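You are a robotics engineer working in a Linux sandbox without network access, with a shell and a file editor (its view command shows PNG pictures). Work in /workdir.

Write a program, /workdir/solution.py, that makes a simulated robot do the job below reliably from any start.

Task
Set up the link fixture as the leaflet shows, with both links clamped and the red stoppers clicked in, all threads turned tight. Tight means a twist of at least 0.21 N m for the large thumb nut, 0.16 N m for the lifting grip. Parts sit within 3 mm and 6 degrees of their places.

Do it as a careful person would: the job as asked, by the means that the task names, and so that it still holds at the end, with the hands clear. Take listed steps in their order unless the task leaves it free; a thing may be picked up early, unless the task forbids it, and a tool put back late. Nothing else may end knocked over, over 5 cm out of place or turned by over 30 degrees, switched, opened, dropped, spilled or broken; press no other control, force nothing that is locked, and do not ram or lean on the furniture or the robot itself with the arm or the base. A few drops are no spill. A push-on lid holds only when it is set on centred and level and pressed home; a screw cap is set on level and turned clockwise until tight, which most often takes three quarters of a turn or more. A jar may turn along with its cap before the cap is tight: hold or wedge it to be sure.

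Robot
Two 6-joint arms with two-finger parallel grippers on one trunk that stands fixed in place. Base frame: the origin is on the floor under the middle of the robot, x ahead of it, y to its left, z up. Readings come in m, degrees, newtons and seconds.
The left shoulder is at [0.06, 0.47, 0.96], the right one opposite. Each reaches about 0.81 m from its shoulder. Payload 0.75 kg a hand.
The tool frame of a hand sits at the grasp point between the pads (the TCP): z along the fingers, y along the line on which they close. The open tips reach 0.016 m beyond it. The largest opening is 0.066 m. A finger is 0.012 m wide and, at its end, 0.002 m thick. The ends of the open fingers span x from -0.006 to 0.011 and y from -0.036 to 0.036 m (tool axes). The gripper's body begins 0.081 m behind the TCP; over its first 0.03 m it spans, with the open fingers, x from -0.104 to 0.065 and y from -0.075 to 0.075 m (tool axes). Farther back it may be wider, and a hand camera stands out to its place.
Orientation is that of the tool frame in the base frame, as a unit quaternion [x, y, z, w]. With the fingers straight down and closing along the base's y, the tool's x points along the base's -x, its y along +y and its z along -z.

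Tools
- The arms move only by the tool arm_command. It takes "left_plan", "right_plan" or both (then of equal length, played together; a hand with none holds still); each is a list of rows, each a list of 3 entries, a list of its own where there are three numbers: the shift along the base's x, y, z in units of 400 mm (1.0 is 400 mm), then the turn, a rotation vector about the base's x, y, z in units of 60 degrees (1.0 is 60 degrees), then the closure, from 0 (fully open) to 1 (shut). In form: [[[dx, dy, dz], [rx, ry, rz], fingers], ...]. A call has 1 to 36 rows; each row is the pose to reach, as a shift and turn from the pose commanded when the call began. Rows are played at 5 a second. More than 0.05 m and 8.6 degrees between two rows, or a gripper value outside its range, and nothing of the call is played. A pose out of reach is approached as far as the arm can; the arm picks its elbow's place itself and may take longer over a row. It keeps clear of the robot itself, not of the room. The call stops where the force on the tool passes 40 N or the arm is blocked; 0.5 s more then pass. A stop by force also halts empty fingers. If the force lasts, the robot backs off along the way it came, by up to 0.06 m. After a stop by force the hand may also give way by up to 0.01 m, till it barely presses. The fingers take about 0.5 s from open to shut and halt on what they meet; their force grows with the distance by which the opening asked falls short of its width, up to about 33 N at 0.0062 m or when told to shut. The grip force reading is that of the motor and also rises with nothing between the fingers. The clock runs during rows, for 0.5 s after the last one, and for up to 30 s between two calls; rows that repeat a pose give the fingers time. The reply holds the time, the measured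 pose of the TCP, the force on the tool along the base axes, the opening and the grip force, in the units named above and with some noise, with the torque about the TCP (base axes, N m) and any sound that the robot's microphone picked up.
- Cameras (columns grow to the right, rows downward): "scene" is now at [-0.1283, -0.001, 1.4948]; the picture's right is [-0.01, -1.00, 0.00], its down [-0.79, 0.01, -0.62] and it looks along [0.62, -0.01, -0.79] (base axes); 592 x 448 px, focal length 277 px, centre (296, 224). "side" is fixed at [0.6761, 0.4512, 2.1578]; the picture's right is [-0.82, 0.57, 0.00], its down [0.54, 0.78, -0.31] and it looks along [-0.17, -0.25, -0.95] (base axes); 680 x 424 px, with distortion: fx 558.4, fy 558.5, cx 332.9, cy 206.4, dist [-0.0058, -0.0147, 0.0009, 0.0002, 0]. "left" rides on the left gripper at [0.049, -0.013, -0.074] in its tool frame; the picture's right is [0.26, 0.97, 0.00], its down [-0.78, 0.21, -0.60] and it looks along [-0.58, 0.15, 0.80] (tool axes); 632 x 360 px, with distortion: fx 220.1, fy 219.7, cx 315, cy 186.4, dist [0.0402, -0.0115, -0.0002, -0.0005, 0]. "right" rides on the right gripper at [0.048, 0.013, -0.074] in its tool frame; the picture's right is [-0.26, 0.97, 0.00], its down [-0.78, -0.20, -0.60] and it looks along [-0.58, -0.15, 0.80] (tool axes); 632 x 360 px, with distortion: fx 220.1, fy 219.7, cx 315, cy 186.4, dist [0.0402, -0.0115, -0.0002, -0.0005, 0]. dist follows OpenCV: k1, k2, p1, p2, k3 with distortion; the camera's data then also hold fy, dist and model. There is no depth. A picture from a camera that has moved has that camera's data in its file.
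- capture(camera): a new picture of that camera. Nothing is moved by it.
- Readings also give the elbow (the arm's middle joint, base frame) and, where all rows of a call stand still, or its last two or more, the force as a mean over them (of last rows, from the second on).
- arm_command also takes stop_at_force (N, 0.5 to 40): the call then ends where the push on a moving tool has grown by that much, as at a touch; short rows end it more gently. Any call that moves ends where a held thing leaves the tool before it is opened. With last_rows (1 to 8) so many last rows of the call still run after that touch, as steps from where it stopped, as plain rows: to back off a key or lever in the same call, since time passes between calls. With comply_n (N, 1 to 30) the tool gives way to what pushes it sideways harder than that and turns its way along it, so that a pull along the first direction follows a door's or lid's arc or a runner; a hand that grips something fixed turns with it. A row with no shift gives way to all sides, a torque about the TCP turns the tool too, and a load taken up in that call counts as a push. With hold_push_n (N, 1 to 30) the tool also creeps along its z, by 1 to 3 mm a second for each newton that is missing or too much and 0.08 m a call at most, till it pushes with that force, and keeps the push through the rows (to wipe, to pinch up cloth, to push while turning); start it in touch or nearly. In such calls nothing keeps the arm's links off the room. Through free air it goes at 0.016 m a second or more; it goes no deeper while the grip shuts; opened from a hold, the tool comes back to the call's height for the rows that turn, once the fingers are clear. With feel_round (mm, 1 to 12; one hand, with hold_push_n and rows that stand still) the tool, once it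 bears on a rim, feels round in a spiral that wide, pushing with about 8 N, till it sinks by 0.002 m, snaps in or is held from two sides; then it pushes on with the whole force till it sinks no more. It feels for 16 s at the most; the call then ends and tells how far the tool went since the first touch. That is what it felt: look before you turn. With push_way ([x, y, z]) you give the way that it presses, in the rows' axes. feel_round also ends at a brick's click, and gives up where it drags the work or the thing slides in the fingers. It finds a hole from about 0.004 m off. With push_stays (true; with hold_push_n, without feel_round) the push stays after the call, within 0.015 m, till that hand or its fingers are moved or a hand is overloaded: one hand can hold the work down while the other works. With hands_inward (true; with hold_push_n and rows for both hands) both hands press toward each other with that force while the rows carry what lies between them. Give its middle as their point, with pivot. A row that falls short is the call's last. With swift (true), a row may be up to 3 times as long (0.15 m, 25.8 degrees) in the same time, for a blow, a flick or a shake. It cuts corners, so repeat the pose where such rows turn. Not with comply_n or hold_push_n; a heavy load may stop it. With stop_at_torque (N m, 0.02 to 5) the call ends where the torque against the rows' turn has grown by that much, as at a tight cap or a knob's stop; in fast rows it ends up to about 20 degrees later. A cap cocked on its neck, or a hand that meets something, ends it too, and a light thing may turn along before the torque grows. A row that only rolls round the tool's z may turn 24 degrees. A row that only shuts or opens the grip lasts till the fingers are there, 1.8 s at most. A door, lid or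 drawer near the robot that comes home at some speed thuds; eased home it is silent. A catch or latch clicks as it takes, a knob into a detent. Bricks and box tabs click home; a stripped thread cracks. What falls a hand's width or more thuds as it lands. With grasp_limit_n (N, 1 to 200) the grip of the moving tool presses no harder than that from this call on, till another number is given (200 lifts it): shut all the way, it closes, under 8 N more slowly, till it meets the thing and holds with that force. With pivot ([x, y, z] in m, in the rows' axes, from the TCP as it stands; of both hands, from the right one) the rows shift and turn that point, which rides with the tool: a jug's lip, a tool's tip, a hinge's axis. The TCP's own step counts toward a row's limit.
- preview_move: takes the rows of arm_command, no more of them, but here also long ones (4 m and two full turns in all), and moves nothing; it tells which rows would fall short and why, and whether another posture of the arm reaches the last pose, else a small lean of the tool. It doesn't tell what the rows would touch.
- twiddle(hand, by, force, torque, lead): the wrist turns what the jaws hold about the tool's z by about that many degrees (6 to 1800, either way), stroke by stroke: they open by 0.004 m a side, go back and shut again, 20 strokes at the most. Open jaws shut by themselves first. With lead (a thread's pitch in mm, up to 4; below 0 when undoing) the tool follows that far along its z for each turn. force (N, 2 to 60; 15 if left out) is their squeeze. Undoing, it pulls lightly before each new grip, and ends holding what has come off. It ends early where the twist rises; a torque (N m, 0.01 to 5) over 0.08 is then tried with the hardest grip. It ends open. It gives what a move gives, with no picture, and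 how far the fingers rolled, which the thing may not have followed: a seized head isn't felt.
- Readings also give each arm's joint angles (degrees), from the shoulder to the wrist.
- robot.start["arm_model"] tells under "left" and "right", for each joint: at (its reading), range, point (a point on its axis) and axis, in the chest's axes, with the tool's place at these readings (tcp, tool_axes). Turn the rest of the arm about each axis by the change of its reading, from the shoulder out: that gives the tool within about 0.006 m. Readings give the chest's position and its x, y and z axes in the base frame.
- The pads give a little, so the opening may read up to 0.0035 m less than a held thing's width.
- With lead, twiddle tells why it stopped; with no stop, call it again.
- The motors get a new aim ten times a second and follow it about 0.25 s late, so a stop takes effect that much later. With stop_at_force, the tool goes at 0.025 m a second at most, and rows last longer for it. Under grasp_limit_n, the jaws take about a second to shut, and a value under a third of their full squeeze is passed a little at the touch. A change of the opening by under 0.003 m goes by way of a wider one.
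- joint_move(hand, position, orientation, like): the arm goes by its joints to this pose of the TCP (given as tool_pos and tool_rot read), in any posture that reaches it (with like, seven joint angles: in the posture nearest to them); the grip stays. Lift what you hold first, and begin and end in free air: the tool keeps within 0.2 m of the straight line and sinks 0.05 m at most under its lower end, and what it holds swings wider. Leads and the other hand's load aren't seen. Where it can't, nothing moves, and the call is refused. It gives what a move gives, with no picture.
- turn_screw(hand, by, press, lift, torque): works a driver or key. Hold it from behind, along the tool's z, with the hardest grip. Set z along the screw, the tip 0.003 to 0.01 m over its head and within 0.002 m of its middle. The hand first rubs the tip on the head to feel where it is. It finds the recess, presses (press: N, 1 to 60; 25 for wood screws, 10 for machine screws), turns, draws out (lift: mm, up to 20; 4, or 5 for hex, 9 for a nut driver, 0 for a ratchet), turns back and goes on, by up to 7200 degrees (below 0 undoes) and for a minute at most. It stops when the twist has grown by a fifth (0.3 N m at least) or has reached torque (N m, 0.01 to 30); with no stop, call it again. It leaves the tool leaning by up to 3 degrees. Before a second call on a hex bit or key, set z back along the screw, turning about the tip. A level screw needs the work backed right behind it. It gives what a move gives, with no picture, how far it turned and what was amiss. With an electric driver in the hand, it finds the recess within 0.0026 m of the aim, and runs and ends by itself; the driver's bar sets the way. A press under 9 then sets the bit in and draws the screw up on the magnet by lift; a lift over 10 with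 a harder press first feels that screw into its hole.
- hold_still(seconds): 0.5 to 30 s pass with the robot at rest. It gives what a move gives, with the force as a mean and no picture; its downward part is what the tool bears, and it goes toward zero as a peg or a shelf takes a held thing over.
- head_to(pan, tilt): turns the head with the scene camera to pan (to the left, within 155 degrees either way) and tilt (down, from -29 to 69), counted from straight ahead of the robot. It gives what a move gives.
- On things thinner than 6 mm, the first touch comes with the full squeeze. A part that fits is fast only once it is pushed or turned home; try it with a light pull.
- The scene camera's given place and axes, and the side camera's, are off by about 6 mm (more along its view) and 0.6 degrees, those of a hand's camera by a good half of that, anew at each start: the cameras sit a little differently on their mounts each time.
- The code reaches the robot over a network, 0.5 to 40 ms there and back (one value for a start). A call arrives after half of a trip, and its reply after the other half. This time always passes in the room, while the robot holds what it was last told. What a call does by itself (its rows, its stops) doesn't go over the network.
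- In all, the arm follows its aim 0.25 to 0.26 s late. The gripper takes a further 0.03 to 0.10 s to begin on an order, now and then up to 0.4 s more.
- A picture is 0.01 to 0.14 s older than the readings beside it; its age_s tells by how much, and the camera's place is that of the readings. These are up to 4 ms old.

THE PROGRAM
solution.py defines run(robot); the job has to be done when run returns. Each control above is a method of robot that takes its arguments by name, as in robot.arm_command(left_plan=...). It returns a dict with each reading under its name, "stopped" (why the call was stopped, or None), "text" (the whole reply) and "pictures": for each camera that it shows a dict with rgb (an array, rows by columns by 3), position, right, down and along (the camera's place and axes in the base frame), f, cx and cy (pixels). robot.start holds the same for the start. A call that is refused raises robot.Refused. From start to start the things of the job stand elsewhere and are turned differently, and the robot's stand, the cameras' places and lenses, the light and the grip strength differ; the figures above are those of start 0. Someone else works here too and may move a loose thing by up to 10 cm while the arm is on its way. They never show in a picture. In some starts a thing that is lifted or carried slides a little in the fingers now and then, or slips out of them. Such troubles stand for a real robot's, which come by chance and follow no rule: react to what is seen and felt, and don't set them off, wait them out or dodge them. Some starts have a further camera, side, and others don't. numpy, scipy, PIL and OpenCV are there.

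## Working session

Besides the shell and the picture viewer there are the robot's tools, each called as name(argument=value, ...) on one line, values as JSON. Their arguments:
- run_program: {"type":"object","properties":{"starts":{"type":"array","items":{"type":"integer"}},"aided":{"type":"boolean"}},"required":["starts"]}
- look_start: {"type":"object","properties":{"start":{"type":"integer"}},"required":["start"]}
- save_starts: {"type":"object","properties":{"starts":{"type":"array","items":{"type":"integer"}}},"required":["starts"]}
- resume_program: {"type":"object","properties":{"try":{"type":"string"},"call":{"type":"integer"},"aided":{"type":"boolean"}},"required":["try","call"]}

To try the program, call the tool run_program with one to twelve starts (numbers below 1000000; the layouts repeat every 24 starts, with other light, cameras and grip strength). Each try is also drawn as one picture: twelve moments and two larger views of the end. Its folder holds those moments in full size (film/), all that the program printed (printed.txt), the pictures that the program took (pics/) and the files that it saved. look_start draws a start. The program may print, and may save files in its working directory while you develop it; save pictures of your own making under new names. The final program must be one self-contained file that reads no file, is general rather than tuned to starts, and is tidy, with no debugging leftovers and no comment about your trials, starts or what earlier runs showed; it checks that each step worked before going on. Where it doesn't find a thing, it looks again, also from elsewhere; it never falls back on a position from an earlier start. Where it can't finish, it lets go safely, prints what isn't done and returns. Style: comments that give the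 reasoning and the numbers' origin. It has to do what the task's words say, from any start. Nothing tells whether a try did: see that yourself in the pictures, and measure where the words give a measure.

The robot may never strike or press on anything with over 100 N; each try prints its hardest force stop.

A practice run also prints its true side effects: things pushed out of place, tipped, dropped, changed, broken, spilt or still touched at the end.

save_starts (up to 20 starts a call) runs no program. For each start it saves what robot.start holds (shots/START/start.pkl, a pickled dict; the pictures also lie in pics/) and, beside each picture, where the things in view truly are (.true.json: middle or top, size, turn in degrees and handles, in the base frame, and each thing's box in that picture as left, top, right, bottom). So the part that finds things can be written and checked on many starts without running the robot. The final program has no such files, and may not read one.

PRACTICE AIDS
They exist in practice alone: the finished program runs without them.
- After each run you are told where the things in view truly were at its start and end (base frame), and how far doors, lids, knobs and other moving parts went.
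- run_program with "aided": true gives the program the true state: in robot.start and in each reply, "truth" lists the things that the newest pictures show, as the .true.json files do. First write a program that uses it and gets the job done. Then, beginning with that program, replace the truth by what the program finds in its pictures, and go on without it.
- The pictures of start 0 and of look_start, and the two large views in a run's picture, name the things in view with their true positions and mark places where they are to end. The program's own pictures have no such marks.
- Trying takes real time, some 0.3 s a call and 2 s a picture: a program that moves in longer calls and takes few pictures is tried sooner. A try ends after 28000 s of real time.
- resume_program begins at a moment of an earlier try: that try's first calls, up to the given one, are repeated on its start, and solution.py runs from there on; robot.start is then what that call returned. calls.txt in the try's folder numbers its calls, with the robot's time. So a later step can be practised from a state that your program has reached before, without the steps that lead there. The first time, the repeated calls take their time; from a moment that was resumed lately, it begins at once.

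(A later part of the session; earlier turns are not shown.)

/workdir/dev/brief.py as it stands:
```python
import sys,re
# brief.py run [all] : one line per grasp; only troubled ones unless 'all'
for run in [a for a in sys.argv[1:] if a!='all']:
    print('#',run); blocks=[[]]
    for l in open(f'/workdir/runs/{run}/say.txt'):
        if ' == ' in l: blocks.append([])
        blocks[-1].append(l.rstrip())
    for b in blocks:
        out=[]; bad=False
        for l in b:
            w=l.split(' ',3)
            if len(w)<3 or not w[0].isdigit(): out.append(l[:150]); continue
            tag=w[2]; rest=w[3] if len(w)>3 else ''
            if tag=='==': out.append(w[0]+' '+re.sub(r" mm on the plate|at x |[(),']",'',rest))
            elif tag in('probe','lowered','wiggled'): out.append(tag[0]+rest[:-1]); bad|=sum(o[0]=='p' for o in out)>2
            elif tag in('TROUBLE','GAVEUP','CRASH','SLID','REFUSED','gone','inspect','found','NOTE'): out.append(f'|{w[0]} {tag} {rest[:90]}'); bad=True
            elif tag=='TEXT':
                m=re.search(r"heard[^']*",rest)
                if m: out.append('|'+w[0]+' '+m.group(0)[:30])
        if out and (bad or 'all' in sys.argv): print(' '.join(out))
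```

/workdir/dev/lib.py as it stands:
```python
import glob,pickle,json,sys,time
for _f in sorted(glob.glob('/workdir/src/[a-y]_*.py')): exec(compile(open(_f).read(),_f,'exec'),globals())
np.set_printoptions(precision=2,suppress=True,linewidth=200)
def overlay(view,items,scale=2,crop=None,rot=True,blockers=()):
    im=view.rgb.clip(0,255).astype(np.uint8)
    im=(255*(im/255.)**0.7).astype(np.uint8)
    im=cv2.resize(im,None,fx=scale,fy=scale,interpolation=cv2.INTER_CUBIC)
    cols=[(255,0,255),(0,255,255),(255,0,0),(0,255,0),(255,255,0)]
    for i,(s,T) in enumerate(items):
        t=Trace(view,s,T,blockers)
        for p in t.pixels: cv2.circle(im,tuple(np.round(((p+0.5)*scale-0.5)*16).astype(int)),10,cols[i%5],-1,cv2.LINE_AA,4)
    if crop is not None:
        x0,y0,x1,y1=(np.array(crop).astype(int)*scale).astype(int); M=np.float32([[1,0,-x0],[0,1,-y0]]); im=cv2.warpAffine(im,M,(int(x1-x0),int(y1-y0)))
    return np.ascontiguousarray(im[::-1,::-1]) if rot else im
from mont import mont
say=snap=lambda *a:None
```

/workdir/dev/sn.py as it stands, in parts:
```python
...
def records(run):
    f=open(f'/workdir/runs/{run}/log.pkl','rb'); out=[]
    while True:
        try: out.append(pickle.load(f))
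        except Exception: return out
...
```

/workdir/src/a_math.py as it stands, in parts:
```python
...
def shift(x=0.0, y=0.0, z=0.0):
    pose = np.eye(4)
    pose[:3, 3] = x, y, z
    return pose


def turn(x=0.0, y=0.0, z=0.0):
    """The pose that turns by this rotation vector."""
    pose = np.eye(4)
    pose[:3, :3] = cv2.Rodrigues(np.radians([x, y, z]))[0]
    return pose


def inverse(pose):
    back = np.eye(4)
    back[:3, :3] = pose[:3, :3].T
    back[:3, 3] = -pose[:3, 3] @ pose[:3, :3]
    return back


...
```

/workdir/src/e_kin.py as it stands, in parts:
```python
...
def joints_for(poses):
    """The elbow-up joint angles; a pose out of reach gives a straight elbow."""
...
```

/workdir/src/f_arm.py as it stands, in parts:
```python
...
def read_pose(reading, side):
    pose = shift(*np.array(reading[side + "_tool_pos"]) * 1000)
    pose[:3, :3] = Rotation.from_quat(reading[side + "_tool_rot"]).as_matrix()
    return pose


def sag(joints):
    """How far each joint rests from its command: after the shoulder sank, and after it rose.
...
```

run_program(starts=[1,5,6,8,9,10])

```text
start 1: the program ran to its end; ended at 3759 s after 2008 calls; force stops 0; side effects: fx block on the floor; picture: runs/018_start1/film.png
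truly, at the start (base frame, m): locating pin middle [0.382, 0.158, 0.758], turned 16.0 degrees; locating pin middle [0.692, 0.252, 0.758], turned -2.0 degrees; locating pin middle [0.602, 0.22, 0.758], turned -6.0 degrees; locating pin middle [0.774, 0.308, 0.758], turned 88.0 degrees; heel post middle [0.348, 0.227, 0.766], turned 156.0 degrees; heel post middle [0.363, 0.082, 0.766], turned 85.0 degrees; datum ball pin middle [0.677, 0.213, 0.765], turned 3.0 degrees; setting block middle [0.376, -0.192, 0.752], turned -167.0 degrees; milled link middle [0.405, -0.034, 0.748], turned -61.0 degrees; fixture strap middle [0.683, -0.218, 0.746], turned -37.0 degrees; thick washer middle [0.511, -0.221, 0.758], turned -77.0 degrees; milled link middle [0.51, 0.425, 0.748], turned 23.0 degrees; fixture strap middle [0.751, -0.399, 0.746], turned -166.0 degrees; thick washer middle [0.524, -0.275, 0.758], turned -77.0 degrees; chip stopper middle [0.647, 0.404, 0.749], turned -134.0 degrees; chip stopper middle [0.371, 0.317, 0.749], turned -178.0 degrees
truly, at the end (base frame, m): locating pin middle [0.507, 0.045, 0.767], turned 11.0 degrees; locating pin middle [0.506, -0.059, 0.767], turned -36.0 degrees; locating pin middle [0.507, -0.005, 0.767], turned -31.0 degrees; locating pin middle [0.507, 0.099, 0.767], turned 99.0 degrees; heel post middle [0.588, 0.072, 0.775], turned 146.0 degrees; heel post middle [0.588, -0.032, 0.775], turned 38.0 degrees; datum ball pin middle [0.608, -0.102, 0.774], turned -49.0 degrees; setting block middle [0.363, -0.211, 0.02], turned 87.0 degrees; milled link middle [0.506, -0.032, 0.783], turned -90.0 degrees; fixture strap middle [0.548, -0.032, 0.797], turned -90.0 degrees; thick washer middle [0.511, -0.221, 0.758],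 turned -77.0 degrees; milled link middle [0.507, 0.072, 0.783], turned -90.0 degrees; fixture strap middle [0.751, -0.399, 0.746], turned -166.0 degrees; thick washer middle [0.524, -0.275, 0.758], turned -77.0 degrees; chip stopper middle [0.491, -0.107, 0.766], turned -156.0 degrees; large thumb nut middle [0.431, -0.244, 0.748], turned 23.0 degrees

start 5: the program ran to its end; ended at 1707 s after 908 calls; force stops 0; side effects: none; picture: runs/018_start5/film.png
truly, at the start (base frame, m): locating pin middle [0.464, 0.408, 0.758], turned 62.0 degrees; locating pin middle [0.428, 0.211, 0.758], turned -8.0 degrees; locating pin middle [0.438, 0.078, 0.758], turned 91.0 degrees; locating pin middle [0.639, 0.195, 0.758], turned 114.0 degrees; heel post middle [0.462, 0.341, 0.766], turned 128.0 degrees; heel post middle [0.493, 0.503, 0.766], turned 47.0 degrees; datum ball pin middle [0.429, 0.118, 0.765], turned -179.0 degrees; setting block middle [0.502, -0.339, 0.752], turned -59.0 degrees; milled link middle [0.37, -0.032, 0.748], turned 11.0 degrees; fixture strap middle [0.557, -0.451, 0.746], turned 103.0 degrees; thick washer middle [0.533, -0.205, 0.758], turned -85.0 degrees; milled link middle [0.373, 0.209, 0.748], turned -107.0 degrees; fixture strap middle [0.393, -0.28, 0.746], turned -132.0 degrees; thick washer middle [0.537, -0.261, 0.758], turned -85.0 degrees; chip stopper middle [0.49, 0.204, 0.749], turned 107.0 degrees; chip stopper middle [0.432, 0.16, 0.749], turned -142.0 degrees
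truly, at the end (base frame, m): locating pin middle [0.503, 0.1, 0.767], turned 33.0 degrees; locating pin middle [0.502, -0.058, 0.767], turned 13.0 degrees; locating pin middle [0.502, 0.046, 0.767], turned 79.0 degrees; locating pin middle [0.502, -0.004, 0.767], turned 102.0 degrees; heel post middle [0.583, -0.031, 0.775], turned 24.0 degrees; heel post middle [0.584, 0.073, 0.775], turned 70.0 degrees; datum ball pin middle [0.602, -0.102, 0.774], turned 160.0 degrees; setting block middle [0.604, 0.139, 0.775], turned 90.0 degrees; milled link middle [0.502, -0.031, 0.783], turned 91.0 degrees; fixture strap middle [0.545, 0.073, 0.797], turned -91.0 degrees; thick washer middle [0.546, -0.031, 0.805], turned -88.0 degrees; milled link middle [0.503, 0.073, 0.783], turned -91.0 degrees; fixture strap middle [0.543, -0.031, 0.797], turned -90.0 degrees; thick washer middle [0.545, 0.072, 0.805], turned -118.0 degrees; chip stopper middle [0.488, 0.148, 0.766], turned -142.0 degrees; chip stopper middle [0.486, -0.106, 0.766], turned -107.0 degrees

start 6: the program ran to its end; ended at 1665 s after 872 calls; force stops 0; side effects: none; picture: runs/018_start6/film.png
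truly, at the start (base frame, m): locating pin middle [0.358, 0.368, 0.758], turned 81.0 degrees; locating pin middle [0.689, 0.437, 0.758], turned -108.0 degrees; locating pin middle [0.437, 0.334, 0.758], turned -66.0 degrees; locating pin middle [0.555, 0.204, 0.749], turned 9.0 degrees; heel post middle [0.351, 0.089, 0.766], turned -35.0 degrees; heel post middle [0.402, 0.035, 0.766], turned -35.0 degrees; datum ball pin middle [0.674, 0.1, 0.765], turned 44.0 degrees; setting block middle [0.431, -0.278, 0.752], turned 26.0 degrees; milled link middle [0.41, 0.228, 0.748], turned 76.0 degrees; fixture strap middle [0.397, -0.191, 0.746], turned -80.0 degrees; thick washer middle [0.493, -0.201, 0.758], turned -91.0 degrees; milled link middle [0.424, 0.436, 0.748], turned 1.0 degrees; fixture strap middle [0.579, -0.29, 0.746], turned -131.0 degrees; thick washer middle [0.492, -0.257, 0.758], turned -91.0 degrees; chip stopper middle [0.39, 0.307, 0.749], turned 119.0 degrees; chip stopper middle [0.616, 0.205, 0.749], turned 58.0 degrees
truly, at the end (base frame, m): locating pin middle [0.505, -0.059, 0.767], turned -20.0 degrees; locating pin middle [0.506, -0.005, 0.767], turned -153.0 degrees; locating pin middle [0.506, 0.045, 0.767], turned -88.0 degrees; locating pin middle [0.507, 0.099, 0.767], turned 176.0 degrees; heel post middle [0.586, -0.033, 0.775], turned -88.0 degrees; heel post middle [0.588, 0.071, 0.775], turned 6.0 degrees; datum ball pin middle [0.605, -0.104, 0.774], turned -8.0 degrees; setting block middle [0.608, 0.137, 0.775], turned 89.0 degrees; milled link middle [0.505, -0.032, 0.783], turned 89.0 degrees; fixture strap middle [0.549, 0.072, 0.797], turned -91.0 degrees; thick washer middle [0.548, -0.033, 0.805], turned -68.0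 degrees; milled link middle [0.507, 0.072, 0.783], turned -90.0 degrees; fixture strap middle [0.547, -0.032, 0.797], turned -91.0 degrees; thick washer middle [0.549, 0.072, 0.805], turned -145.0 degrees; chip stopper middle [0.493, 0.147, 0.766], turned 94.0 degrees; chip stopper middle [0.489, -0.107, 0.766], turned 9.0 degrees

start 8: the program ran to its end; ended at 1730 s after 918 calls; force stops 0; side effects: none; picture: runs/018_start8/film.png
truly, at the start (base frame, m): locating pin middle [0.618, 0.418, 0.758], turned -60.0 degrees; locating pin middle [0.685, 0.417, 0.758], turned 8.0 degrees; locating pin middle [0.449, 0.396, 0.758], turned 55.0 degrees; locating pin middle [0.68, 0.163, 0.758], turned -27.0 degrees; heel post middle [0.712, 0.229, 0.766], turned 8.0 degrees; heel post middle [0.466, 0.443, 0.766], turned -151.0 degrees; datum ball pin middle [0.394, 0.437, 0.765], turned -35.0 degrees; setting block middle [0.384, -0.072, 0.752], turned 95.0 degrees; milled link middle [0.4, 0.337, 0.748], turned -15.0 degrees; fixture strap middle [0.374, 0.212, 0.746], turned -166.0 degrees; thick washer middle [0.457, 0.016, 0.758], turned -103.0 degrees; milled link middle [0.376, 0.546, 0.748], turned 65.0 degrees; fixture strap middle [0.608, -0.112, 0.746], turned -46.0 degrees; thick washer middle [0.444, -0.039, 0.758], turned -103.0 degrees; chip stopper middle [0.412, 0.271, 0.749], turned 50.0 degrees; chip stopper middle [0.546, 0.625, 0.749], turned -53.0 degrees
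truly, at the end (base frame, m): locating pin middle [0.501, 0.144, 0.767], turned -91.0 degrees; locating pin middle [0.502, 0.248, 0.767], turned -21.0 degrees; locating pin middle [0.501, 0.198, 0.767], turned 27.0 degrees; locating pin middle [0.502, 0.302, 0.767], turned -34.0 degrees; heel post middle [0.583, 0.275, 0.775], turned 21.0 degrees; heel post middle [0.582, 0.171, 0.775], turned -149.0 degrees; datum ball pin middle [0.602, 0.102, 0.774], turned 3.0 degrees; setting block middle [0.602, 0.341, 0.775], turned 90.0 degrees; milled link middle [0.501, 0.171, 0.783], turned -90.0 degrees; fixture strap middle [0.543, 0.171, 0.797], turned -90.0 degrees; thick washer middle [0.544, 0.172, 0.805], turned -74.0 degrees; milled link middle [0.502, 0.275, 0.783], turned -91.0 degrees; fixture strap middle [0.544, 0.275, 0.797], turned -90.0 degrees; thick washer middle [0.544, 0.275, 0.805], turned -71.0 degrees; chip stopper middle [0.486, 0.35, 0.766], turned -30.0 degrees; chip stopper middle [0.487, 0.096, 0.766], turned -113.0 degrees

start 9: the program ran to its end; ended at 618 s after 306 calls; force stops 0; side effects: none; picture: runs/018_start9/film.png
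truly, at the start (base frame, m): locating pin middle [0.7, 0.301, 0.758], turned -3.0 degrees; locating pin middle [0.4, 0.102, 0.758], turned 80.0 degrees; locating pin middle [0.429, 0.258, 0.758], turned -17.0 degrees; locating pin middle [0.549, 0.475, 0.758], turned -159.0 degrees; heel post middle [0.625, 0.202, 0.766], turned -4.0 degrees; heel post middle [0.43, 0.178, 0.766], turned -42.0 degrees; datum ball pin middle [0.491, 0.425, 0.765], turned -90.0 degrees; setting block middle [0.569, -0.402, 0.752], turned 180.0 degrees; milled link middle [0.362, 0.376, 0.748], turned 96.0 degrees; fixture strap middle [0.611, -0.205, 0.746], turned 50.0 degrees; thick washer middle [0.391, -0.093, 0.758], turned -64.0 degrees; milled link middle [0.441, 0.35, 0.748], turned 61.0 degrees; fixture strap middle [0.626, -0.32, 0.746], turned 115.0 degrees; thick washer middle [0.415, -0.143, 0.758], turned -64.0 degrees; chip stopper middle [0.71, 0.386, 0.749], turned 34.0 degrees; chip stopper middle [0.658, -0.054, 0.749], turned 38.0 degrees
truly, at the end (base frame, m): locating pin middle [0.507, -0.059, 0.767], turned -37.0 degrees; locating pin middle [0.507, -0.005, 0.767], turned 81.0 degrees; locating pin middle [0.507, 0.045, 0.767], turned -28.0 degrees; locating pin middle [0.507, 0.099, 0.767], turned 164.0 degrees; heel post middle [0.625, 0.202, 0.766], turned -4.0 degrees; heel post middle [0.43, 0.178, 0.766], turned -42.0 degrees; datum ball pin middle [0.491, 0.425, 0.765], turned -90.0 degrees; setting block middle [0.569, -0.402, 0.752], turned 180.0 degrees; milled link middle [0.362, 0.376, 0.748], turned 96.0 degrees; fixture strap middle [0.611, -0.205, 0.746], turned 50.0 degrees; thick washer middle [0.391, -0.093, 0.758], turned -64.0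 degrees; milled link middle [0.441, 0.35, 0.748], turned 61.0 degrees; fixture strap middle [0.626, -0.32, 0.746], turned 115.0 degrees; thick washer middle [0.415, -0.143, 0.758], turned -64.0 degrees; chip stopper middle [0.71, 0.386, 0.749], turned 34.0 degrees; chip stopper middle [0.658, -0.054, 0.749], turned 38.0 degrees

start 10: the program ran to its end; ended at 1898 s after 997 calls; force stops 0; side effects: none; picture: runs/018_start10/film.png
truly, at the start (base frame, m): locating pin middle [0.518, 0.204, 0.758], turned -149.0 degrees; locating pin middle [0.442, 0.16, 0.758], turned 11.0 degrees; locating pin middle [0.384, 0.164, 0.758], turned 165.0 degrees; locating pin middle [0.437, 0.434, 0.758], turned 32.0 degrees; heel post middle [0.376, 0.267, 0.766], turned 81.0 degrees; heel post middle [0.361, 0.112, 0.766], turned -121.0 degrees; datum ball pin middle [0.514, 0.427, 0.765], turned 86.0 degrees; setting block middle [0.424, -0.279, 0.752], turned -45.0 degrees; milled link middle [0.43, 0.235, 0.748], turned -90.0 degrees; fixture strap middle [0.393, 0.037, 0.746], turned 113.0 degrees; thick washer middle [0.501, -0.198, 0.758], turned -78.0 degrees; milled link middle [0.439, 0.353, 0.748], turned 144.0 degrees; fixture strap middle [0.644, -0.209, 0.746], turned 135.0 degrees; thick washer middle [0.513, -0.253, 0.758], turned -78.0 degrees; chip stopper middle [0.691, 0.303, 0.749], turned 115.0 degrees; chip stopper middle [0.613, 0.437, 0.749], turned -37.0 degrees
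truly, at the end (base frame, m): locating pin middle [0.506, -0.005, 0.767], turned -170.0 degrees; locating pin middle [0.506, 0.045, 0.767], turned 14.0 degrees; locating pin middle [0.506, -0.059, 0.767], turned 125.0 degrees; locating pin middle [0.506, 0.099, 0.767], turned -8.0 degrees; heel post middle [0.588, 0.071, 0.775], turned 136.0 degrees; heel post middle [0.587, -0.032, 0.775], turned 178.0 degrees; datum ball pin middle [0.607, -0.102, 0.774], turned 14.0 degrees; setting block middle [0.607, 0.137, 0.775], turned 90.0 degrees; milled link middle [0.506, -0.032, 0.783], turned -90.0 degrees; fixture strap middle [0.549, -0.033, 0.797], turned -90.0 degrees; thick washer middle [0.549, -0.032, 0.805], turned -91.0 degrees; milled link middle [0.506, 0.072, 0.783], turned 90.0 degrees; fixture strap middle [0.549, 0.072, 0.797], turned -90.0 degrees; thick washer middle [0.549, 0.071, 0.805], turned -119.0 degrees; chip stopper middle [0.491, -0.107, 0.766], turned 100.0 degrees; chip stopper middle [0.491, 0.147, 0.766], turned -124.0 degrees
```

```bash
cd /workdir; python dev/brief.py 018_start5 018_start6 018_start8 018_start9 018_start10 | cut -c1-330; tail -qn1 runs/018_*/say.txt; python dev/brief.py 018_start1 | cut -c1-300 | head -12
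```

```text
# 018_start5
174 heel post 38 y 52 3.44 [left 25] [494.4 493.1 766.1] |185 NOTE plate 0.68 0.69 [-.14 -.06 -.05] p-3.2 w-13.6 l-1.1 |193 NOTE plate 0.69 0.69 [.03 .10 .01]
247 red stopper -58 y -127 4.91 [left 40] [491.2 193.6 750.4] |252 TROUBLE the red stopper isn't where it should be |260 inspect [491.1 193.6] ['red stopper'] |260 found red stopper [427.0 256.2 749.1] 90.21 [1.5 1.1]
277 red stopper -58 y 127 10.80 [left -75 left 50] [427.0 256.2 749.1] |287 SLID 0.64 0.80
294 red stopper -58 y 127 8.16 [left 50] [418.6 99.7 748.1] |305 SLID 0.23 0.64 p-1.5 w-5.1 |317 heard: snap
374 strap 0 y 52 5.63 [right 15 left 20] [557.7 -460.2 746.7] |379 NOTE again [-3.8 1.5 -1.6]
393 strap 0 y 52 2.95 [left 20] [389.8 1.0 745.6] p-7.2 l-0.8 |411 NOTE plate 0.64 0.65 [-.37 .30 -.31]
450 thumb nut 0 y -52 2.81 [right 25] [624.1 -179.6 748.4] p-1.7 w-3.5 l6.1 |539 NOTE plate 0.79 0.83 [.63 7.4 -.01] |579 NOTE plate 0.75 0.79 [-1.9 -8.0 -.31]
623 thumb nut 0 y 52 2.57 [left 20] [359.2 .90 745.6] p-6.2 l5.6 |712 NOTE plate 0.84 0.84 [-1.8 .14 .04]
729 lifting grip 0 y -127 2.50 [right 15] [470.4 -169.7 765.2] p-6.1 l5.1 |816 NOTE plate 0.81 0.82 [-1.9 .27 -.32]
832 lifting grip 0 y 127 2.50 [left 15] [370.1 1.3 764.2] p-5.0 l4.2 |887 NOTE plate 0.80 0.81 [-2.6 .76 .40]
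# 018_start6
267 red stopper -58 y -127 4.68 [left 40] [627.0 209.9 750.3] p-2.5 w-4.6 |288 NOTE plate 0.69 0.69 [-.86 -.03 -.10] |291 heard: snap
404 washer 0 y -52 2.98 [right 25] [502.9 -196.2 758.1] |410 NOTE again [-2.9 -.41 -1.2] p-1.7 w-1.6 p-1.9 w-6.1 l12.4 w9.0
432 washer 0 y 52 5.80 [right 45] [502.5 -252.2 757.8] p-0.4 p-1.0 w-1.4 p-1.2 w-5.6 l13.8 w9.8
701 lifting grip 0 y -127 2.52 [right 15] [434.6 -368.9 765.9] p-6.2 l4.9 |781 NOTE plate 0.84 0.83 [-1.6 -1.1 -.43]
797 lifting grip 0 y 127 2.50 [left 15] [379.9 .42 763.9] |803 NOTE again [1.2 .18 2.5] p-5.6 l4.9
# 018_start8
144 heel post 38 y -52 2.54 [left 15] [461.0 433.5 765.8] |154 NOTE plate 0.69 0.69 [.30 .76 .02] p-1.1 w-1.1 |159 NOTE plate 0.69 0.69 [.41 -.14 -.01] p-4.8 l-0.9 |166 NOTE plate 0.69 0.69 [-.23 .08 -.03]
269 red stopper -58 y 127 9.17 [left -50] [346.4 2.5 747.4] p-0.8 w-1.1 p1.1 p0.6 p-0.9 w-0.9 p0.7 p-0.9 w-1.0 p-0.3 p0.5 p-0.9 w-1.1 p0.4 |323 TROUBLE the red stopper at x -58, y 127 mm on the plate wouldn't go in |340 inspect [350.0 .00] ['red stopper'] |340 found red stopper [353.6 -25.7 748.4] 89.83 [1.4 1.3]
400 link -43 y 52 3.42 [left 0] [371.3 536.4 747.8] p-0.5 p-0.5 p-0.6 w-3.1 l1.3
445 strap 0 y 52 7.04 [right 25 left 30] [603.1 -122.5 746.4] |455 TROUBLE stopped in row 1 (right hand): the held thing left the tool; the commanded |463 inspect [604.2 -123.0] ['strap'] |463 found strap [606.6 -127.3 747.4] 0.29 [1.8 1.5]
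479 strap 0 y 52 3.27 [left 30] [388.8 -127.6 747.9] |485 NOTE again [1.7 -1.1 -4.3] |493 SLID 0.62 0.83 p-7.8 l-0.7 |500 NOTE plate 0.65 0.66 [-.10 -.19 .09]
500 washer 0 y -52 2.50 [left 15] [451.2 6.1 759.0] p-3.6 l7.4 |517 NOTE plate 0.68 0.68 [-.28 -.41 .03]
517 washer 0 y 52 2.58 [left 20] [438.4 -48.4 758.7] |522 NOTE again [-.17 .52 -2.5] |525 NOTE again [.17 .91 -2.6] |533 NOTE plate 0.70 0.70 [.26 .14 .03] p-5.7 l7.3 |540 NOTE plate 0.67 0.67 [.07 -.05 -.02]
557 thumb nut 0 y -52 2.50 [left 15] [348.9 1.2 745.6] p-5.7 l5.3 |629 NOTE plate 0.84 0.84 [-2.0 1.3 -.69]
671 thumb nut 0 y 52 2.50 [left 15] [350.0 .08 745.7] p-3.8 l5.9 |761 NOTE plate 0.83 0.84 [-1.6 .42 .34]
768 lifting grip 0 y -127 2.51 [left 15] [406.6 91.6 765.2] p-4.7 l3.7 |822 NOTE plate 0.76 0.76 [-1.7 .68 -.32]
847 lifting grip 0 y 127 2.73 [left 25] [523.1 8.2 765.3] p-4.6 l3.9 |901 NOTE plate 0.81 0.82 [-2.3 .93 .57]
# 018_start9
138 heel post 38 y -52 6.07 [right 50] [435.6 181.4 765.4] |143 TROUBLE a pose was out of reach |152 inspect [437.3 182.8] ['heel post'] |152 found heel post [435.9 181.3 765.4] 0.37 [1.5 1.3]
152 heel post 38 y -52 6.08 [right 50] [435.9 181.3 765.4] |157 TROUBLE a pose was out of reach |166 inspect [436.7 182.8] ['heel post'] |166 found heel post [435.8 181.2 765.5] 0.44 [1.5 1.3]
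166 heel post 38 y -52 6.08 [right 50] [435.8 181.2 765.5] |171 TROUBLE a pose was out of reach |180 inspect [436.9 182.9] ['heel post'] |180 found heel post [435.8 181.2 765.7] 0.38 [1.5 1.2]
180 heel post 38 y -52 6.07 [right 50] [435.8 181.2 765.7] |185 TROUBLE a pose was out of reach |194 inspect [437.1 182.6] ['heel post'] |194 found heel post [435.8 181.1 765.6] 0.37 [1.5 1.3]
194 heel post 38 y -52 6.09 [right 50] [435.8 181.1 765.6] |199 TROUBLE a pose was out of reach |208 inspect [436.6 182.9] ['heel post'] |208 found heel post [435.9 181.1 765.5] 0.36 [1.5 1.3]
208 heel post 38 y -52 6.06 [right 50] [435.9 181.1 765.5] |213 TROUBLE a pose was out of reach |222 inspect [437.3 182.9] ['heel post'] |222 found heel post [436.0 181.2 765.5] 0.52 [1.5 1.3]
222 heel post 38 y -52 6.09 [right 50] [436.0 181.2 765.5] |227 TROUBLE a pose was out of reach |236 inspect [437.0 182.9] ['heel post'] |236 found heel post [435.8 181.3 765.7] 0.56 [1.5 1.3]
236 heel post 38 y -52 6.09 [right 50] [435.8 181.3 765.7] |241 TROUBLE a pose was out of reach |250 inspect [437.7 182.5] ['heel post'] |250 found heel post [435.9 181.2 765.4] 0.47 [1.5 1.3]
250 heel post 38 y -52 6.07 [right 50] [435.9 181.2 765.4] |255 TROUBLE a pose was out of reach |264 inspect [437.1 182.6] ['heel post'] |264 found heel post [435.9 181.2 765.5] 0.48 [1.5 1.3]
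264 heel post 38 y -52 6.07 [right 50] [435.9 181.2 765.5] |269 TROUBLE a pose was out of reach |278 inspect [437.2 182.7] ['heel post'] |278 found heel post [435.8 181.2 765.5] 0.49 [1.5 1.3]
278 heel post 38 y -52 6.07 [right 50] [435.8 181.2 765.5] |283 TROUBLE a pose was out of reach |292 inspect [436.9 182.5] ['heel post'] |292 found heel post [435.9 181.1 765.5] 0.55 [1.5 1.3]
292 heel post 38 y -52 6.07 [right 50] [435.9 181.1 765.5] |297 TROUBLE a pose was out of reach |306 inspect [436.8 182.4] ['heel post'] |306 found heel post [436.0 181.0 765.3] 0.47 [1.5 1.3] |306 GAVEUP a pose was out of reach
# 018_start10
229 datum ball pin 58 y -122 2.78 [right 25] [421.4 -19.8 764.2] p-1.8 w-6.9 l4.9 w1.5 |249 NOTE plate 0.70 0.70 [.23 -.12 .17]
249 red stopper -58 y -127 4.33 [left 40] [698.5 310.3 749.7] p0.3 p-0.0 p0.3 p0.6 p0.6 p-0.2 p0.7 p-0.4 p0.4 p0.6 |299 TROUBLE the red stopper at x -58, y -127 mm on the plate wouldn't go in |315 inspect [360.0 -150.0] ['red stopper'] |315 found red stopper [357.5 -148.5 750.3] 0.04 [1.7 1.3]
315 red stopper -58 y -127 2.50 [right 15] [357.5 -148.5 750.3] |325 NOTE plate 0.58 0.58 [-.16 .26 -.02] p-3.5 |331 NOTE plate 0.63 0.63 [.14 -.17 -.05] |333 NOTE plate 0.61 0.61 [-.03 -.15 -.02] |336 heard: snap
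338 red stopper -58 y 127 2.50 [left 15] [619.8 445.0 750.4] |343 TROUBLE the red stopper isn't where it should be |351 inspect [620.4 445.2] ['red stopper'] |351 found red stopper [546.7 452.6 750.5] 179.82 [1.2 1.1]
351 red stopper -58 y 127 16.55 [left 140 left 50] [546.7 452.6 750.5] |357 TROUBLE the fingers didn't close on the red stopper |365 inspect [548.3 452.9] ['red stopper'] |365 found red stopper [547.1 443.7 749.8] 179.89 [1.3 1.2]
365 red stopper -58 y 127 16.57 [left 140 left 50] [547.1 443.7 749.8] |382 TROUBLE the red stopper isn't where it should be |391 inspect [360.0 110.0] ['red stopper'] |391 found red stopper [365.9 108.4 750.1] 179.84 [1.2 1.2]
391 red stopper -58 y 127 16.23 [right 140 left 50] [365.9 108.4 750.1] |397 TROUBLE the red stopper isn't where it should be |407 inspect [364.7 112.1] ['red stopper'] |407 found red stopper [367.0 107.2 748.4] 90.04 [1.5 1.3]
423 red stopper -58 y 127 8.22 [left -40] [419.4 -17.3 748.2] |433 SLID 0.28 0.90 p-5.2 |444 heard: snap
531 strap 0 y 52 2.97 [left 20] [399.1 7.0 747.9] p-6.2 l0.6 |549 NOTE plate 0.67 0.67 [-.14 .54 .00]
587 thumb nut 0 y -52 3.60 [right 25] [415.9 -426.3 748.8] p-2.7 w-7.0 l6.4 |707 NOTE plate 0.84 0.85 [-1.0 -1.3 -.26]
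845 lifting grip 0 y -127 2.50 [right 15] [529.2 -426.8 765.7] |856 NOTE plate 0.66 0.67 [-.46 .34 -.14] p-5.1 l4.3 |863 NOTE plate 0.69 0.69 [-.36 -.08 -.11]
925 lifting grip 0 y 127 2.55 [left 20] [370.1 -78.0 765.2] p-4.0 l4.7 |943 NOTE plate 0.84 0.85 [-1.2 1.5 .52]
2008 3759s end wall 4402.40
997 1898s end wall 3718.21
908 1707s end wall 3560.61
872 1665s end wall 3376.90
918 1730s end wall 3394.86
306 618s end wall 695.70
# 018_start1
129 locating pin -43 y 79 5.39 [left 45] [772.5 301.8 758.1] |134 NOTE again [-.44 2.0 -2.7] p-3.5 l1.4
187 setting block 58 y 118 5.31 [left 45] [373.5 -197.4 753.1] |196 TROUBLE stopped in row 5 (left hand): the arm was blocked; the commanded pose is no |197 NOTE free_hand again |198 NOTE free_hand again |199 heard: thud |207 inspect [373.6 -199.9] ['setting block'] |266 inspect [649.0 338.5] ['sett
305 setting block 58 y 118 5.48 [right 20 left 20] [471.0 -127.1 774.4] |308 TROUBLE the setting block isn't where it should be |316 inspect [471.0 -127.1] ['setting block'] |375 inspect [649.0 340.0] ['setting block'] |382 inspect [661.0 -311.0] ['setting block'] |389 inspect [460.0 619.0] ['settin
415 setting block 58 y 118 5.49 [right 20 left 20] [470.0 -129.4 774.8] |418 TROUBLE the setting block isn't where it should be |426 inspect [470.0 -129.4] ['setting block'] |485 inspect [649.0 338.5] ['setting block'] |492 inspect [659.5 -311.0] ['setting block'] |498 inspect [319.0 -317.0] ['setti
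524 setting block 58 y 118 5.47 [right 20 left 20] [470.5 -131.3 775.1] |527 TROUBLE the setting block isn't where it should be |535 inspect [470.5 -131.3] ['setting block'] |594 inspect [649.0 328.0] ['setting block'] |601 inspect [319.0 -315.5] ['setting block'] |607 inspect [659.5 -311.0] ['setti
633 setting block 58 y 118 5.49 [right 20 left 20] [470.1 -129.0 774.8] |636 TROUBLE the setting block isn't where it should be |644 inspect [470.1 -129.0] ['setting block'] |703 inspect [649.0 334.0] ['setting block'] |710 inspect [319.0 -315.5] ['setting block'] |716 inspect [659.5 -311.0] ['setti
742 setting block 58 y 118 5.49 [right 20 left 20] [469.8 -130.7 775.0] |745 TROUBLE the setting block isn't where it should be |753 inspect [469.8 -130.7] ['setting block'] |812 inspect [649.0 335.5] ['setting block'] |819 inspect [658.0 -311.0] ['setting block'] |825 inspect [319.0 -318.5] ['setti
851 setting block 58 y 118 5.48 [right 20 left 20] [471.1 -130.2 774.9] |854 TROUBLE the setting block isn't where it should be |862 inspect [471.1 -130.2] ['setting block'] |921 inspect [649.0 335.5] ['setting block'] |927 inspect [458.5 619.0] ['setting block'] |934 inspect [659.5 -311.0] ['settin
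959 setting block 58 y 118 5.49 [right 20 left 20] [470.4 -130.5 774.9] |962 TROUBLE the setting block isn't where it should be |970 inspect [470.4 -130.5] ['setting block'] |1029 inspect [649.0 337.0] ['setting block'] |1036 inspect [319.0 -315.5] ['setting block'] |1043 inspect [457.0 619.0] ['set
1172 setting block 58 y 118 5.47 [right 20 left 20] [471.2 -130.8 775.0] |1175 TROUBLE the setting block isn't where it should be |1183 inspect [471.2 -130.8] ['setting block'] |1242 inspect [649.0 340.0] ['setting block'] |1249 inspect [659.5 -311.0] ['setting block'] |1255 inspect [319.0 -315.5] [
1281 setting block 58 y 118 5.47 [right 20 left 20] [471.7 -131.1 775.1] |1284 TROUBLE the setting block isn't where it should be |1292 inspect [471.7 -131.1] ['setting block'] |1351 inspect [649.0 337.0] ['setting block'] |1358 inspect [661.0 -311.0] ['setting block'] |1365 inspect [460.0 619.0] ['
```

```bash
cd /workdir && grep -h "^19[0-9] \|^20[01] " runs/018_start1/say.txt | cut -c1-260; grep -h "^14[0-3] " runs/018_start9/say.txt | cut -c1-400; cd dev; cat > jj.py <<'E'
from sn import *
run=sys.argv[1]; L=records(run); side=sys.argv[2]
for l in L:
    if 'name' in l and int(sys.argv[3])<=l['n']<=int(sys.argv[4]) and l['name']!='capture':
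        r=l['r']; p=l['kw'].get(side+'_plan'); print(l['n'],len(p or []),np.round(np.array(p[-1][0])*400) if p else '',np.array(r[side+'_tool_pos'])*1000,np.delete(r[side+'_joint angles'],2),r[side+'_force'],round(r[side+'_finger_gap']*1000,1))
E
python jj.py 018_start1 left 188 201; python jj.py 018_start9 right 139 144
```

```text
191 324s refit 0.78 0.88 [.06 .85 1.1]
192 326s miss [-.57 -.05 1.1] [.02 -1.7 -1.1] 1.30
193 327s closed 39.40 40.00 [-.31 .02 .62]
194 327s held 0.77 [-.56 .13 1.2 -.18 -.39 -.49] 39.40
196 331s TEXT stopped in row 5 (left hand): the arm was blocked; the commanded pose is now the measured one ['stops so far: 1', 'stopped in row 5 (left hand): the arm was blocked; the commanded pose is now the measured one']
196 331s TROUBLE stopped in row 5 (left hand): the arm was blocked; the commanded pose is no
197 333s TEXT stopped in row 6 (left hand): the arm was blocked; the commanded pose is now the measured one ['stops so far: 2', 'stopped in row 6 (left hand): the arm was blocked; the commanded pose is now the measured one']
197 333s NOTE free_hand again
198 336s TEXT stopped in row 8 (left hand): the arm was blocked; the commanded pose is now the measured one ['stops so far: 3', 'stopped in row 8 (left hand): the arm was blocked; the commanded pose is now the measured one']
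198 336s NOTE free_hand again
199 338s TEXT None ['heard: thud', 'stops so far: 3']
200 338s TEXT None ['stops so far: 3']
201 343s TEXT None ['stops so far: 3']
141 236s refit 0.68 0.67 [1.7 1.7 -.63]
143 240s TROUBLE a pose was out of reach
188 15 [-223. -204.   36.] [ 365.9 -128.3  863.1] [ 59.4  46.7  66.9  29.3  24.9 -38.2] [4.3, -5.1, -2.4] 65.8
190 16 [  13.  -54. -118.] [ 381.2 -184.4  776.2] [ 60.8  70.1  38.   24.1  28.3 -31.2] [2.1, -0.2, 1.2] 54.1
192 4 [ -2.   2. -10.] [ 379.  -182.   765.6] [ 60.9  70.3  39.6  25.2  26.6 -32.7] [-0.1, -0.4, 1.3] 54.1
193 2 [0. 0. 0.] [ 379.2 -181.8  764.7] [ 60.9  70.3  39.8  25.5  26.3 -33.2] [1.4, -1.5, 5.6] 39.4
195 6 [ 4. -5. 73.] [ 377.8 -180.8  794.5] [ 61.   66.5  41.5  23.3  28.8 -30.9] [3.9, -8.6, -4.9] 39.4
196 23 [220. 331. -26.] [ 373.9 -161.1  786.3] [ 60.6  65.2  42.3  18.1  36.  -24.6] [-3.4, 3.8, -1.0] 39.4
197 24 [-14.  22.   2.] [ 367.4 -161.   804.3] [ 60.8  64.7  38.7  16.7  42.9 -22.4] [1.5, -2.3, -1.0] 39.4
198 23 [ -7.  22. -16.] [ 366.7 -152.   815.1] [62.1 64.2 35.6  7.7 49.7 -9.6] [-2.5, 4.4, -2.2] 39.4
199 5 [ 2. -5. 89.] [ 369.5 -157.4  887.4] [61.9 61.5 27.9  7.6 58.3 -8.8] [2.9, -6.5, -0.6] 48.5
200 0  [ 369.5 -157.2  887.9] [61.9 61.3 28.   7.5 58.2 -8.8] [2.7, -5.0, -0.3] 48.5
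201 21 [ 12. 634.  91.] [383.8 473.5 991.2] [ -2.3  -5.7 109.8   2.8  74.9  -3. ] [4.5, 0.0, -0.5] 48.5
139 0  [ 376.  -477.3  998.8] [  0.1  -6.  108.7  -2.3  78.6  -1.6] [0.1, 0.0, 0.3] 66.2
140 22 [  25.  606. -143.] [400.  124.2 847.9] [60.2 49.2 65.9 -0.3 17.4 -3.1] [-2.6, -5.3, 1.7] 66.2
142 16 [ 28.  47. -69.] [430.  175.1 806.6] [60.3 70.4 32.  -1.2 29.9 -1.7] [-4.8, -7.2, 1.4] 34.2
143 0  [429.9 175.  806.9] [60.3 70.3 32.1 -1.1 29.9 -1.7] [1.5, 3.8, -1.4] 34.2
144 3 [ 1. -0. 66.] [429.5 172.8 850.8] [60.3 65.8 32.3 -1.  34.8 -1.7] [0.6, -0.1, -1.4] 34.2
```

```bash
cd /workdir/dev; python - <<'E'
from sn import *
L=records('018_start9'); print([l['r']['text'] for l in L if l.get('name') and l['n']==142][0].split('time_s')[0][:500],'...',[x for x in [l['r']['text'] for l in L if l.get('name') and l['n']==142][0].split('\n') if 'reach' in x])
print([j['range'] for j in L[0]['r']['arm_model']['right']['joints']] if 'joints' in L[0]['r']['arm_model']['right'] else L[0]['r']['arm_model']['right'].keys())
L=records('018_start1'); D={l['n']:l for l in L if l.get('name')}
for n in (196,197,198):
    print(n,D[n]['r']['time_s']-D[n-1]['r']['time_s'],[tuple(np.round(np.r_[np.array(r[0])*400]).astype(int).tolist()) for r in D[n]['kw']['left_plan'][:9]])
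    P=read_pose(D[n-1]['r'],'left'); B=shift(60,470,960)
    if n>196:
      for r in D[n]['kw']['left_plan'][:9:2]:
        Q=turn(*np.array(r[1])*60)@P; Q[:3,3]=P[:3,3]+np.array(r[0])*400; print('  ',joints_for(inverse(B)@Q).round(1))
    print(' got',joints_for(inverse(B)@read_pose(D[n]['r'],'left')).round(1))
# all waist/shoulder extremes
for run in glob.glob('/workdir/runs/018_*'):
    L=records(run.split('/')[-1]); q=np.array([np.delete(l['r'][s+'_joint angles'],2) for l in L if l.get('name')=='arm_command' for s in('left','right')]); print(run[-7:],q.min(0),q.max(0))
E
```

```text
 ... ['right hand out of reach, approached as far as the arm can: row 11 (row 11: joint 2 at its end (1 is at the shoulder); short by 0.005 m and 0.0 degrees)']
dict_keys(['at', 'range', 'point', 'axis', 'slides', 'tcp', 'tool_axes'])
196 1.5 [(-2, 2, 19), (-3, 3, 43), (-4, 4, 67), (18, 23, 67), (40, 43, 67), (61, 64, 66), (81, 86, 65), (100, 109, 64), (118, 132, 64)]
 got [-60.6  65.1  42.5 -18.1  35.8  24.5]
197 2.5 [(2, -4, 32), (4, -8, 63), (3, -7, 84), (2, -6, 105), (1, -5, 126), (1, -2, 125), (2, 2, 124), (2, 5, 123), (2, 8, 123)]
   [-60.6  62.2  42.8 -17.8  36.6  24.2]
   [-60.6  58.   41.8 -16.7  40.   22.7]
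   [-60.6  55.   39.5 -15.4  45.1  20.9]
   [-62.2  53.   43.2  -6.2  43.2   7.8]
   [-63.7  51.   47.1   2.8  40.9  -5. ]
 got [-60.8  64.6  38.9 -16.9  42.7  22.4]
198 2.6999999999999886 [(2, -3, 32), (3, -7, 65), (2, -6, 87), (1, -5, 109), (3, -1, 108), (5, 2, 107), (7, 5, 106), (7, 8, 105), (7, 10, 104)]
   [-60.8  61.8  39.  -16.6  43.7  22.1]
   [-60.8  58.   36.7 -15.7  47.9  20.7]
   [-61.6  55.6  36.9 -10.4  49.5  13.2]
   [-63.1  53.3  41.7  -1.4  46.2   0.5]
   [-64.6  51.1  46.7   7.5  42.4 -12. ]
 got [-62.1  64.1  35.9  -7.7  49.5   9.6]
start10 [ -12.5   -8.5   36.3  -82.8   18.1 -122. ] [ 77.6  65.5 133.2  64.7 104.9 132.9]
_start5 [ -16.3   -7.9   34.4 -100.1   19.9 -117.9] [ 63.3  67.3 133.8  67.6  89.2 129.6]
_start6 [  -1.9   -7.5   33.   -75.5   19.6 -128.8] [ 63.7  70.3 130.5  55.2 102.4 139.5]
_start1 [ -20.7   -6.8   27.9  -71.3   17.2 -107.4] [ 63.3  70.7 132.4  67.1  94.7 109.4]
_start9 [  -1.9   -8.1   30.9  -27.1   17.4 -105. ] [ 63.3  70.5 117.4  27.  102.3  79.2]
_start8 [ -16.5   -6.5   33.   -95.2   19.3 -119.4] [ 75.4  68.8 135.3 100.1 103.9 127.4]
```

```bash
cd /workdir/dev; cat > lift1.py <<'E'
from sn import *
rows=[]
for run in sorted(glob.glob('/workdir/runs/01[128]_*')+glob.glob('/workdir/runs/019_*')+glob.glob('/workdir/runs/02*')):
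    run=run.split('/')[-1]; L=records(run); D={l['n']:l for l in L if l.get('name')}
    closed={int(l.split()[0])+1 for l in open(f'/workdir/runs/{run}/say.txt') if ' closed ' in l}
    for s in L:
        if s.get('snap')=='held' and s['n'] in closed and s['n']+2 in D:
            n=s['n']; sd=s['side']; B=shift(60,470 if sd=='left' else -470,960); P0,P1=[read_pose(D[k]['r'],sd) for k in(n-1,n+1)]; q=joints_for(inverse(B)@P1)
            if D[n+2]['name']!='arm_command': continue
            rows.append((s['items'][0][0],sag(q)[1,1],np.linalg.norm((P1-B)[:2,3]),(P1-P0)[2,3],D[n+1]['r'][sd+'_force'][2],D[n+2]['r']['time_s']-D[n+1]['r']['time_s']-.2*len(D[n+2]['kw'][sd+'_plan']),run[1:3]+run[9:]+':%d'%n))
print([np.round(r) for r in L[0]['r']['arm_model']['left']['range']])
for k in dict.fromkeys(r[0] for r in rows):
    R=sorted([r for r in rows if r[0]==k],key=lambda r:-r[2]); print(k[-6:],'Fz %.1f'%np.median([r[4] for r in R]),' | '.join('G%.2f r%d dz%d F%.1f %s'%(*r[1:5],r[6]) for r in R[:4]))
E
python lift1.py
```

```text
[array([-175.,  175.]), array([-104.,   70.]), array([0., 0.]), array([  2., 178.]), array([-175.,  175.]), array([-105.,  126.]), array([-175.,  175.])]
g grip Fz -2.9 G3.05 r648 dz30 F-3.2 188:854 | G3.02 r631 dz31 F-3.0 1810:933 | G3.02 r615 dz31 F-2.2 186:788 | G2.91 r602 dz32 F-2.2 1220:917
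ng pin Fz -2.9 G3.23 r731 dz34 F-3.3 1214:145 | G3.22 r724 dz32 F-3.5 181:139 | G3.24 r716 dz35 F-2.2 1214:124 | G3.19 r704 dz35 F-2.4 114:141
l post Fz -3.4 G3.22 r708 dz33 F-3.4 123:175 | G3.20 r692 dz32 F-1.7 188:173 | G3.12 r688 dz29 F-3.4 1220:162 | G3.16 r670 dz33 F-3.1 1220:189
 block Fz -4.2 G3.23 r724 dz29 F-4.9 181:194 | G3.02 r629 dz29 F-4.0 188:196 | G2.92 r607 dz28 F-3.0 1810:203 | G2.78 r595 dz28 F-5.0 1214:216
ll pin Fz -3.5 G3.24 r713 dz35 F-3.0 186:240 | G3.22 r705 dz33 F-1.6 123:280 | G3.22 r702 dz32 F-2.7 123:219 | G3.19 r686 dz31 F-3.5 185:236
topper Fz -2.6 G3.23 r716 dz39 F-1.8 120:331 | G3.22 r713 dz37 F-2.7 120:271 | G2.90 r650 dz36 F-2.1 1810:257 | G2.78 r618 dz36 F-3.0 186:275
link Fz -4.0 G3.02 r613 dz30 F-4.4 1220:319 | G2.80 r580 dz31 F-3.1 120:371 | G2.76 r550 dz30 F-2.8 181:1814 | G2.53 r522 dz30 F-3.5 185:327
strap Fz -4.5 G3.16 r673 dz32 F-5.0 181:1854 | G3.14 r672 dz20 F-4.3 188:490 | G3.07 r652 dz33 F-2.3 188:453 | G3.06 r650 dz29 F-4.7 188:470
washer Fz -2.5 G3.17 r689 dz34 F-1.8 123:458 | G3.07 r640 dz25 F-2.4 188:530 | G2.95 r607 dz28 F-1.6 188:507 | G2.49 r538 dz32 F-2.3 185:419
mb nut Fz -3.2 G3.14 r659 dz29 F-2.2 186:594 | G2.99 r636 dz32 F-3.5 185:457 | G2.78 r585 dz32 F-2.8 1220:660 | G2.79 r573 dz29 F-3.4 185:614
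```

```bash
cd /workdir/dev; awk '$1>=250&&$1<=268' ../runs/018_start10/say.txt | cut -d' ' -f1,3- | cut -c1-90 | tr '\n' ';'; echo;  awk '$1>=270&&$1<=292' ../runs/018_start8/say.txt | grep -v "plate\|miss" | cut -d' ' -f1,3- | cut -c1-90| tr '\n' ';'; rm -f ../pics/a.png; python sn.py 50 2.1 018_start10:254,257,260,260- 018_start8:277,280
```

```text
252 refit 0.84 0.86 [.78 -.70 -1.2];254 refit 0.77 0.78 [-.42 .41 .83];255 miss [.85 -.60 1.5] [-.17 .18 -.47] 1.50;256 closed 16.40 18.00 [1.2 .35 .30];257 held 0.67 [-2.1 .29 1.3 -.24 .61 .25] 16.40;260 held 0.64 [-.27 .13 -.26 -.10 .02 .07] 16.40;260 plate 0.86 [.03 .00 -.04];261 miss [-.39 .09 .82] [-.16 -1.5 -.39] 1.30;262 miss [2.5 -.14 6.8] [.03 -1.6 -.71] 4.70;262 probe 0.39;264 held 0.67 [.02 .03 .01 .09 -.08 -.09] 16.40;264 plate 0.88 [.07 -.01 -.07];265 miss [-.10 .55 .73] [-.35 -.68 -.73] 2.40;266 miss [3.0 .28 6.3] [-.30 -1.2 -1.0] 5.10;266 probe -0.04;268 held 0.67 [.10 .00 -.02 -.03 -.06 .03] 16.40;268 plate 0.87 [-.12 .16 -.13];
272 refit 0.75 0.76 [-1.0 -1.9 -.61];274 refit 0.80 0.86 [.25 .41 .33];276 closed 16.40 18.00 [-.60 .53 -1.1];277 held 0.69 [2.7 .37 -1.8 -.04 .13 -.11] 16.40;280 held 0.78 [.45 -.03 .12 -.07 -.46 -.08] 16.40;282 probe -0.86;283 wiggled -1.13;285 held 0.81 [.01 -.12 -.17 -.02 -.20 -.01] 16.40;287 probe 1.10;289 held 0.78 [.02 -.01 .02 .04 .06 .05] 16.40;291 probe 0.66;
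```

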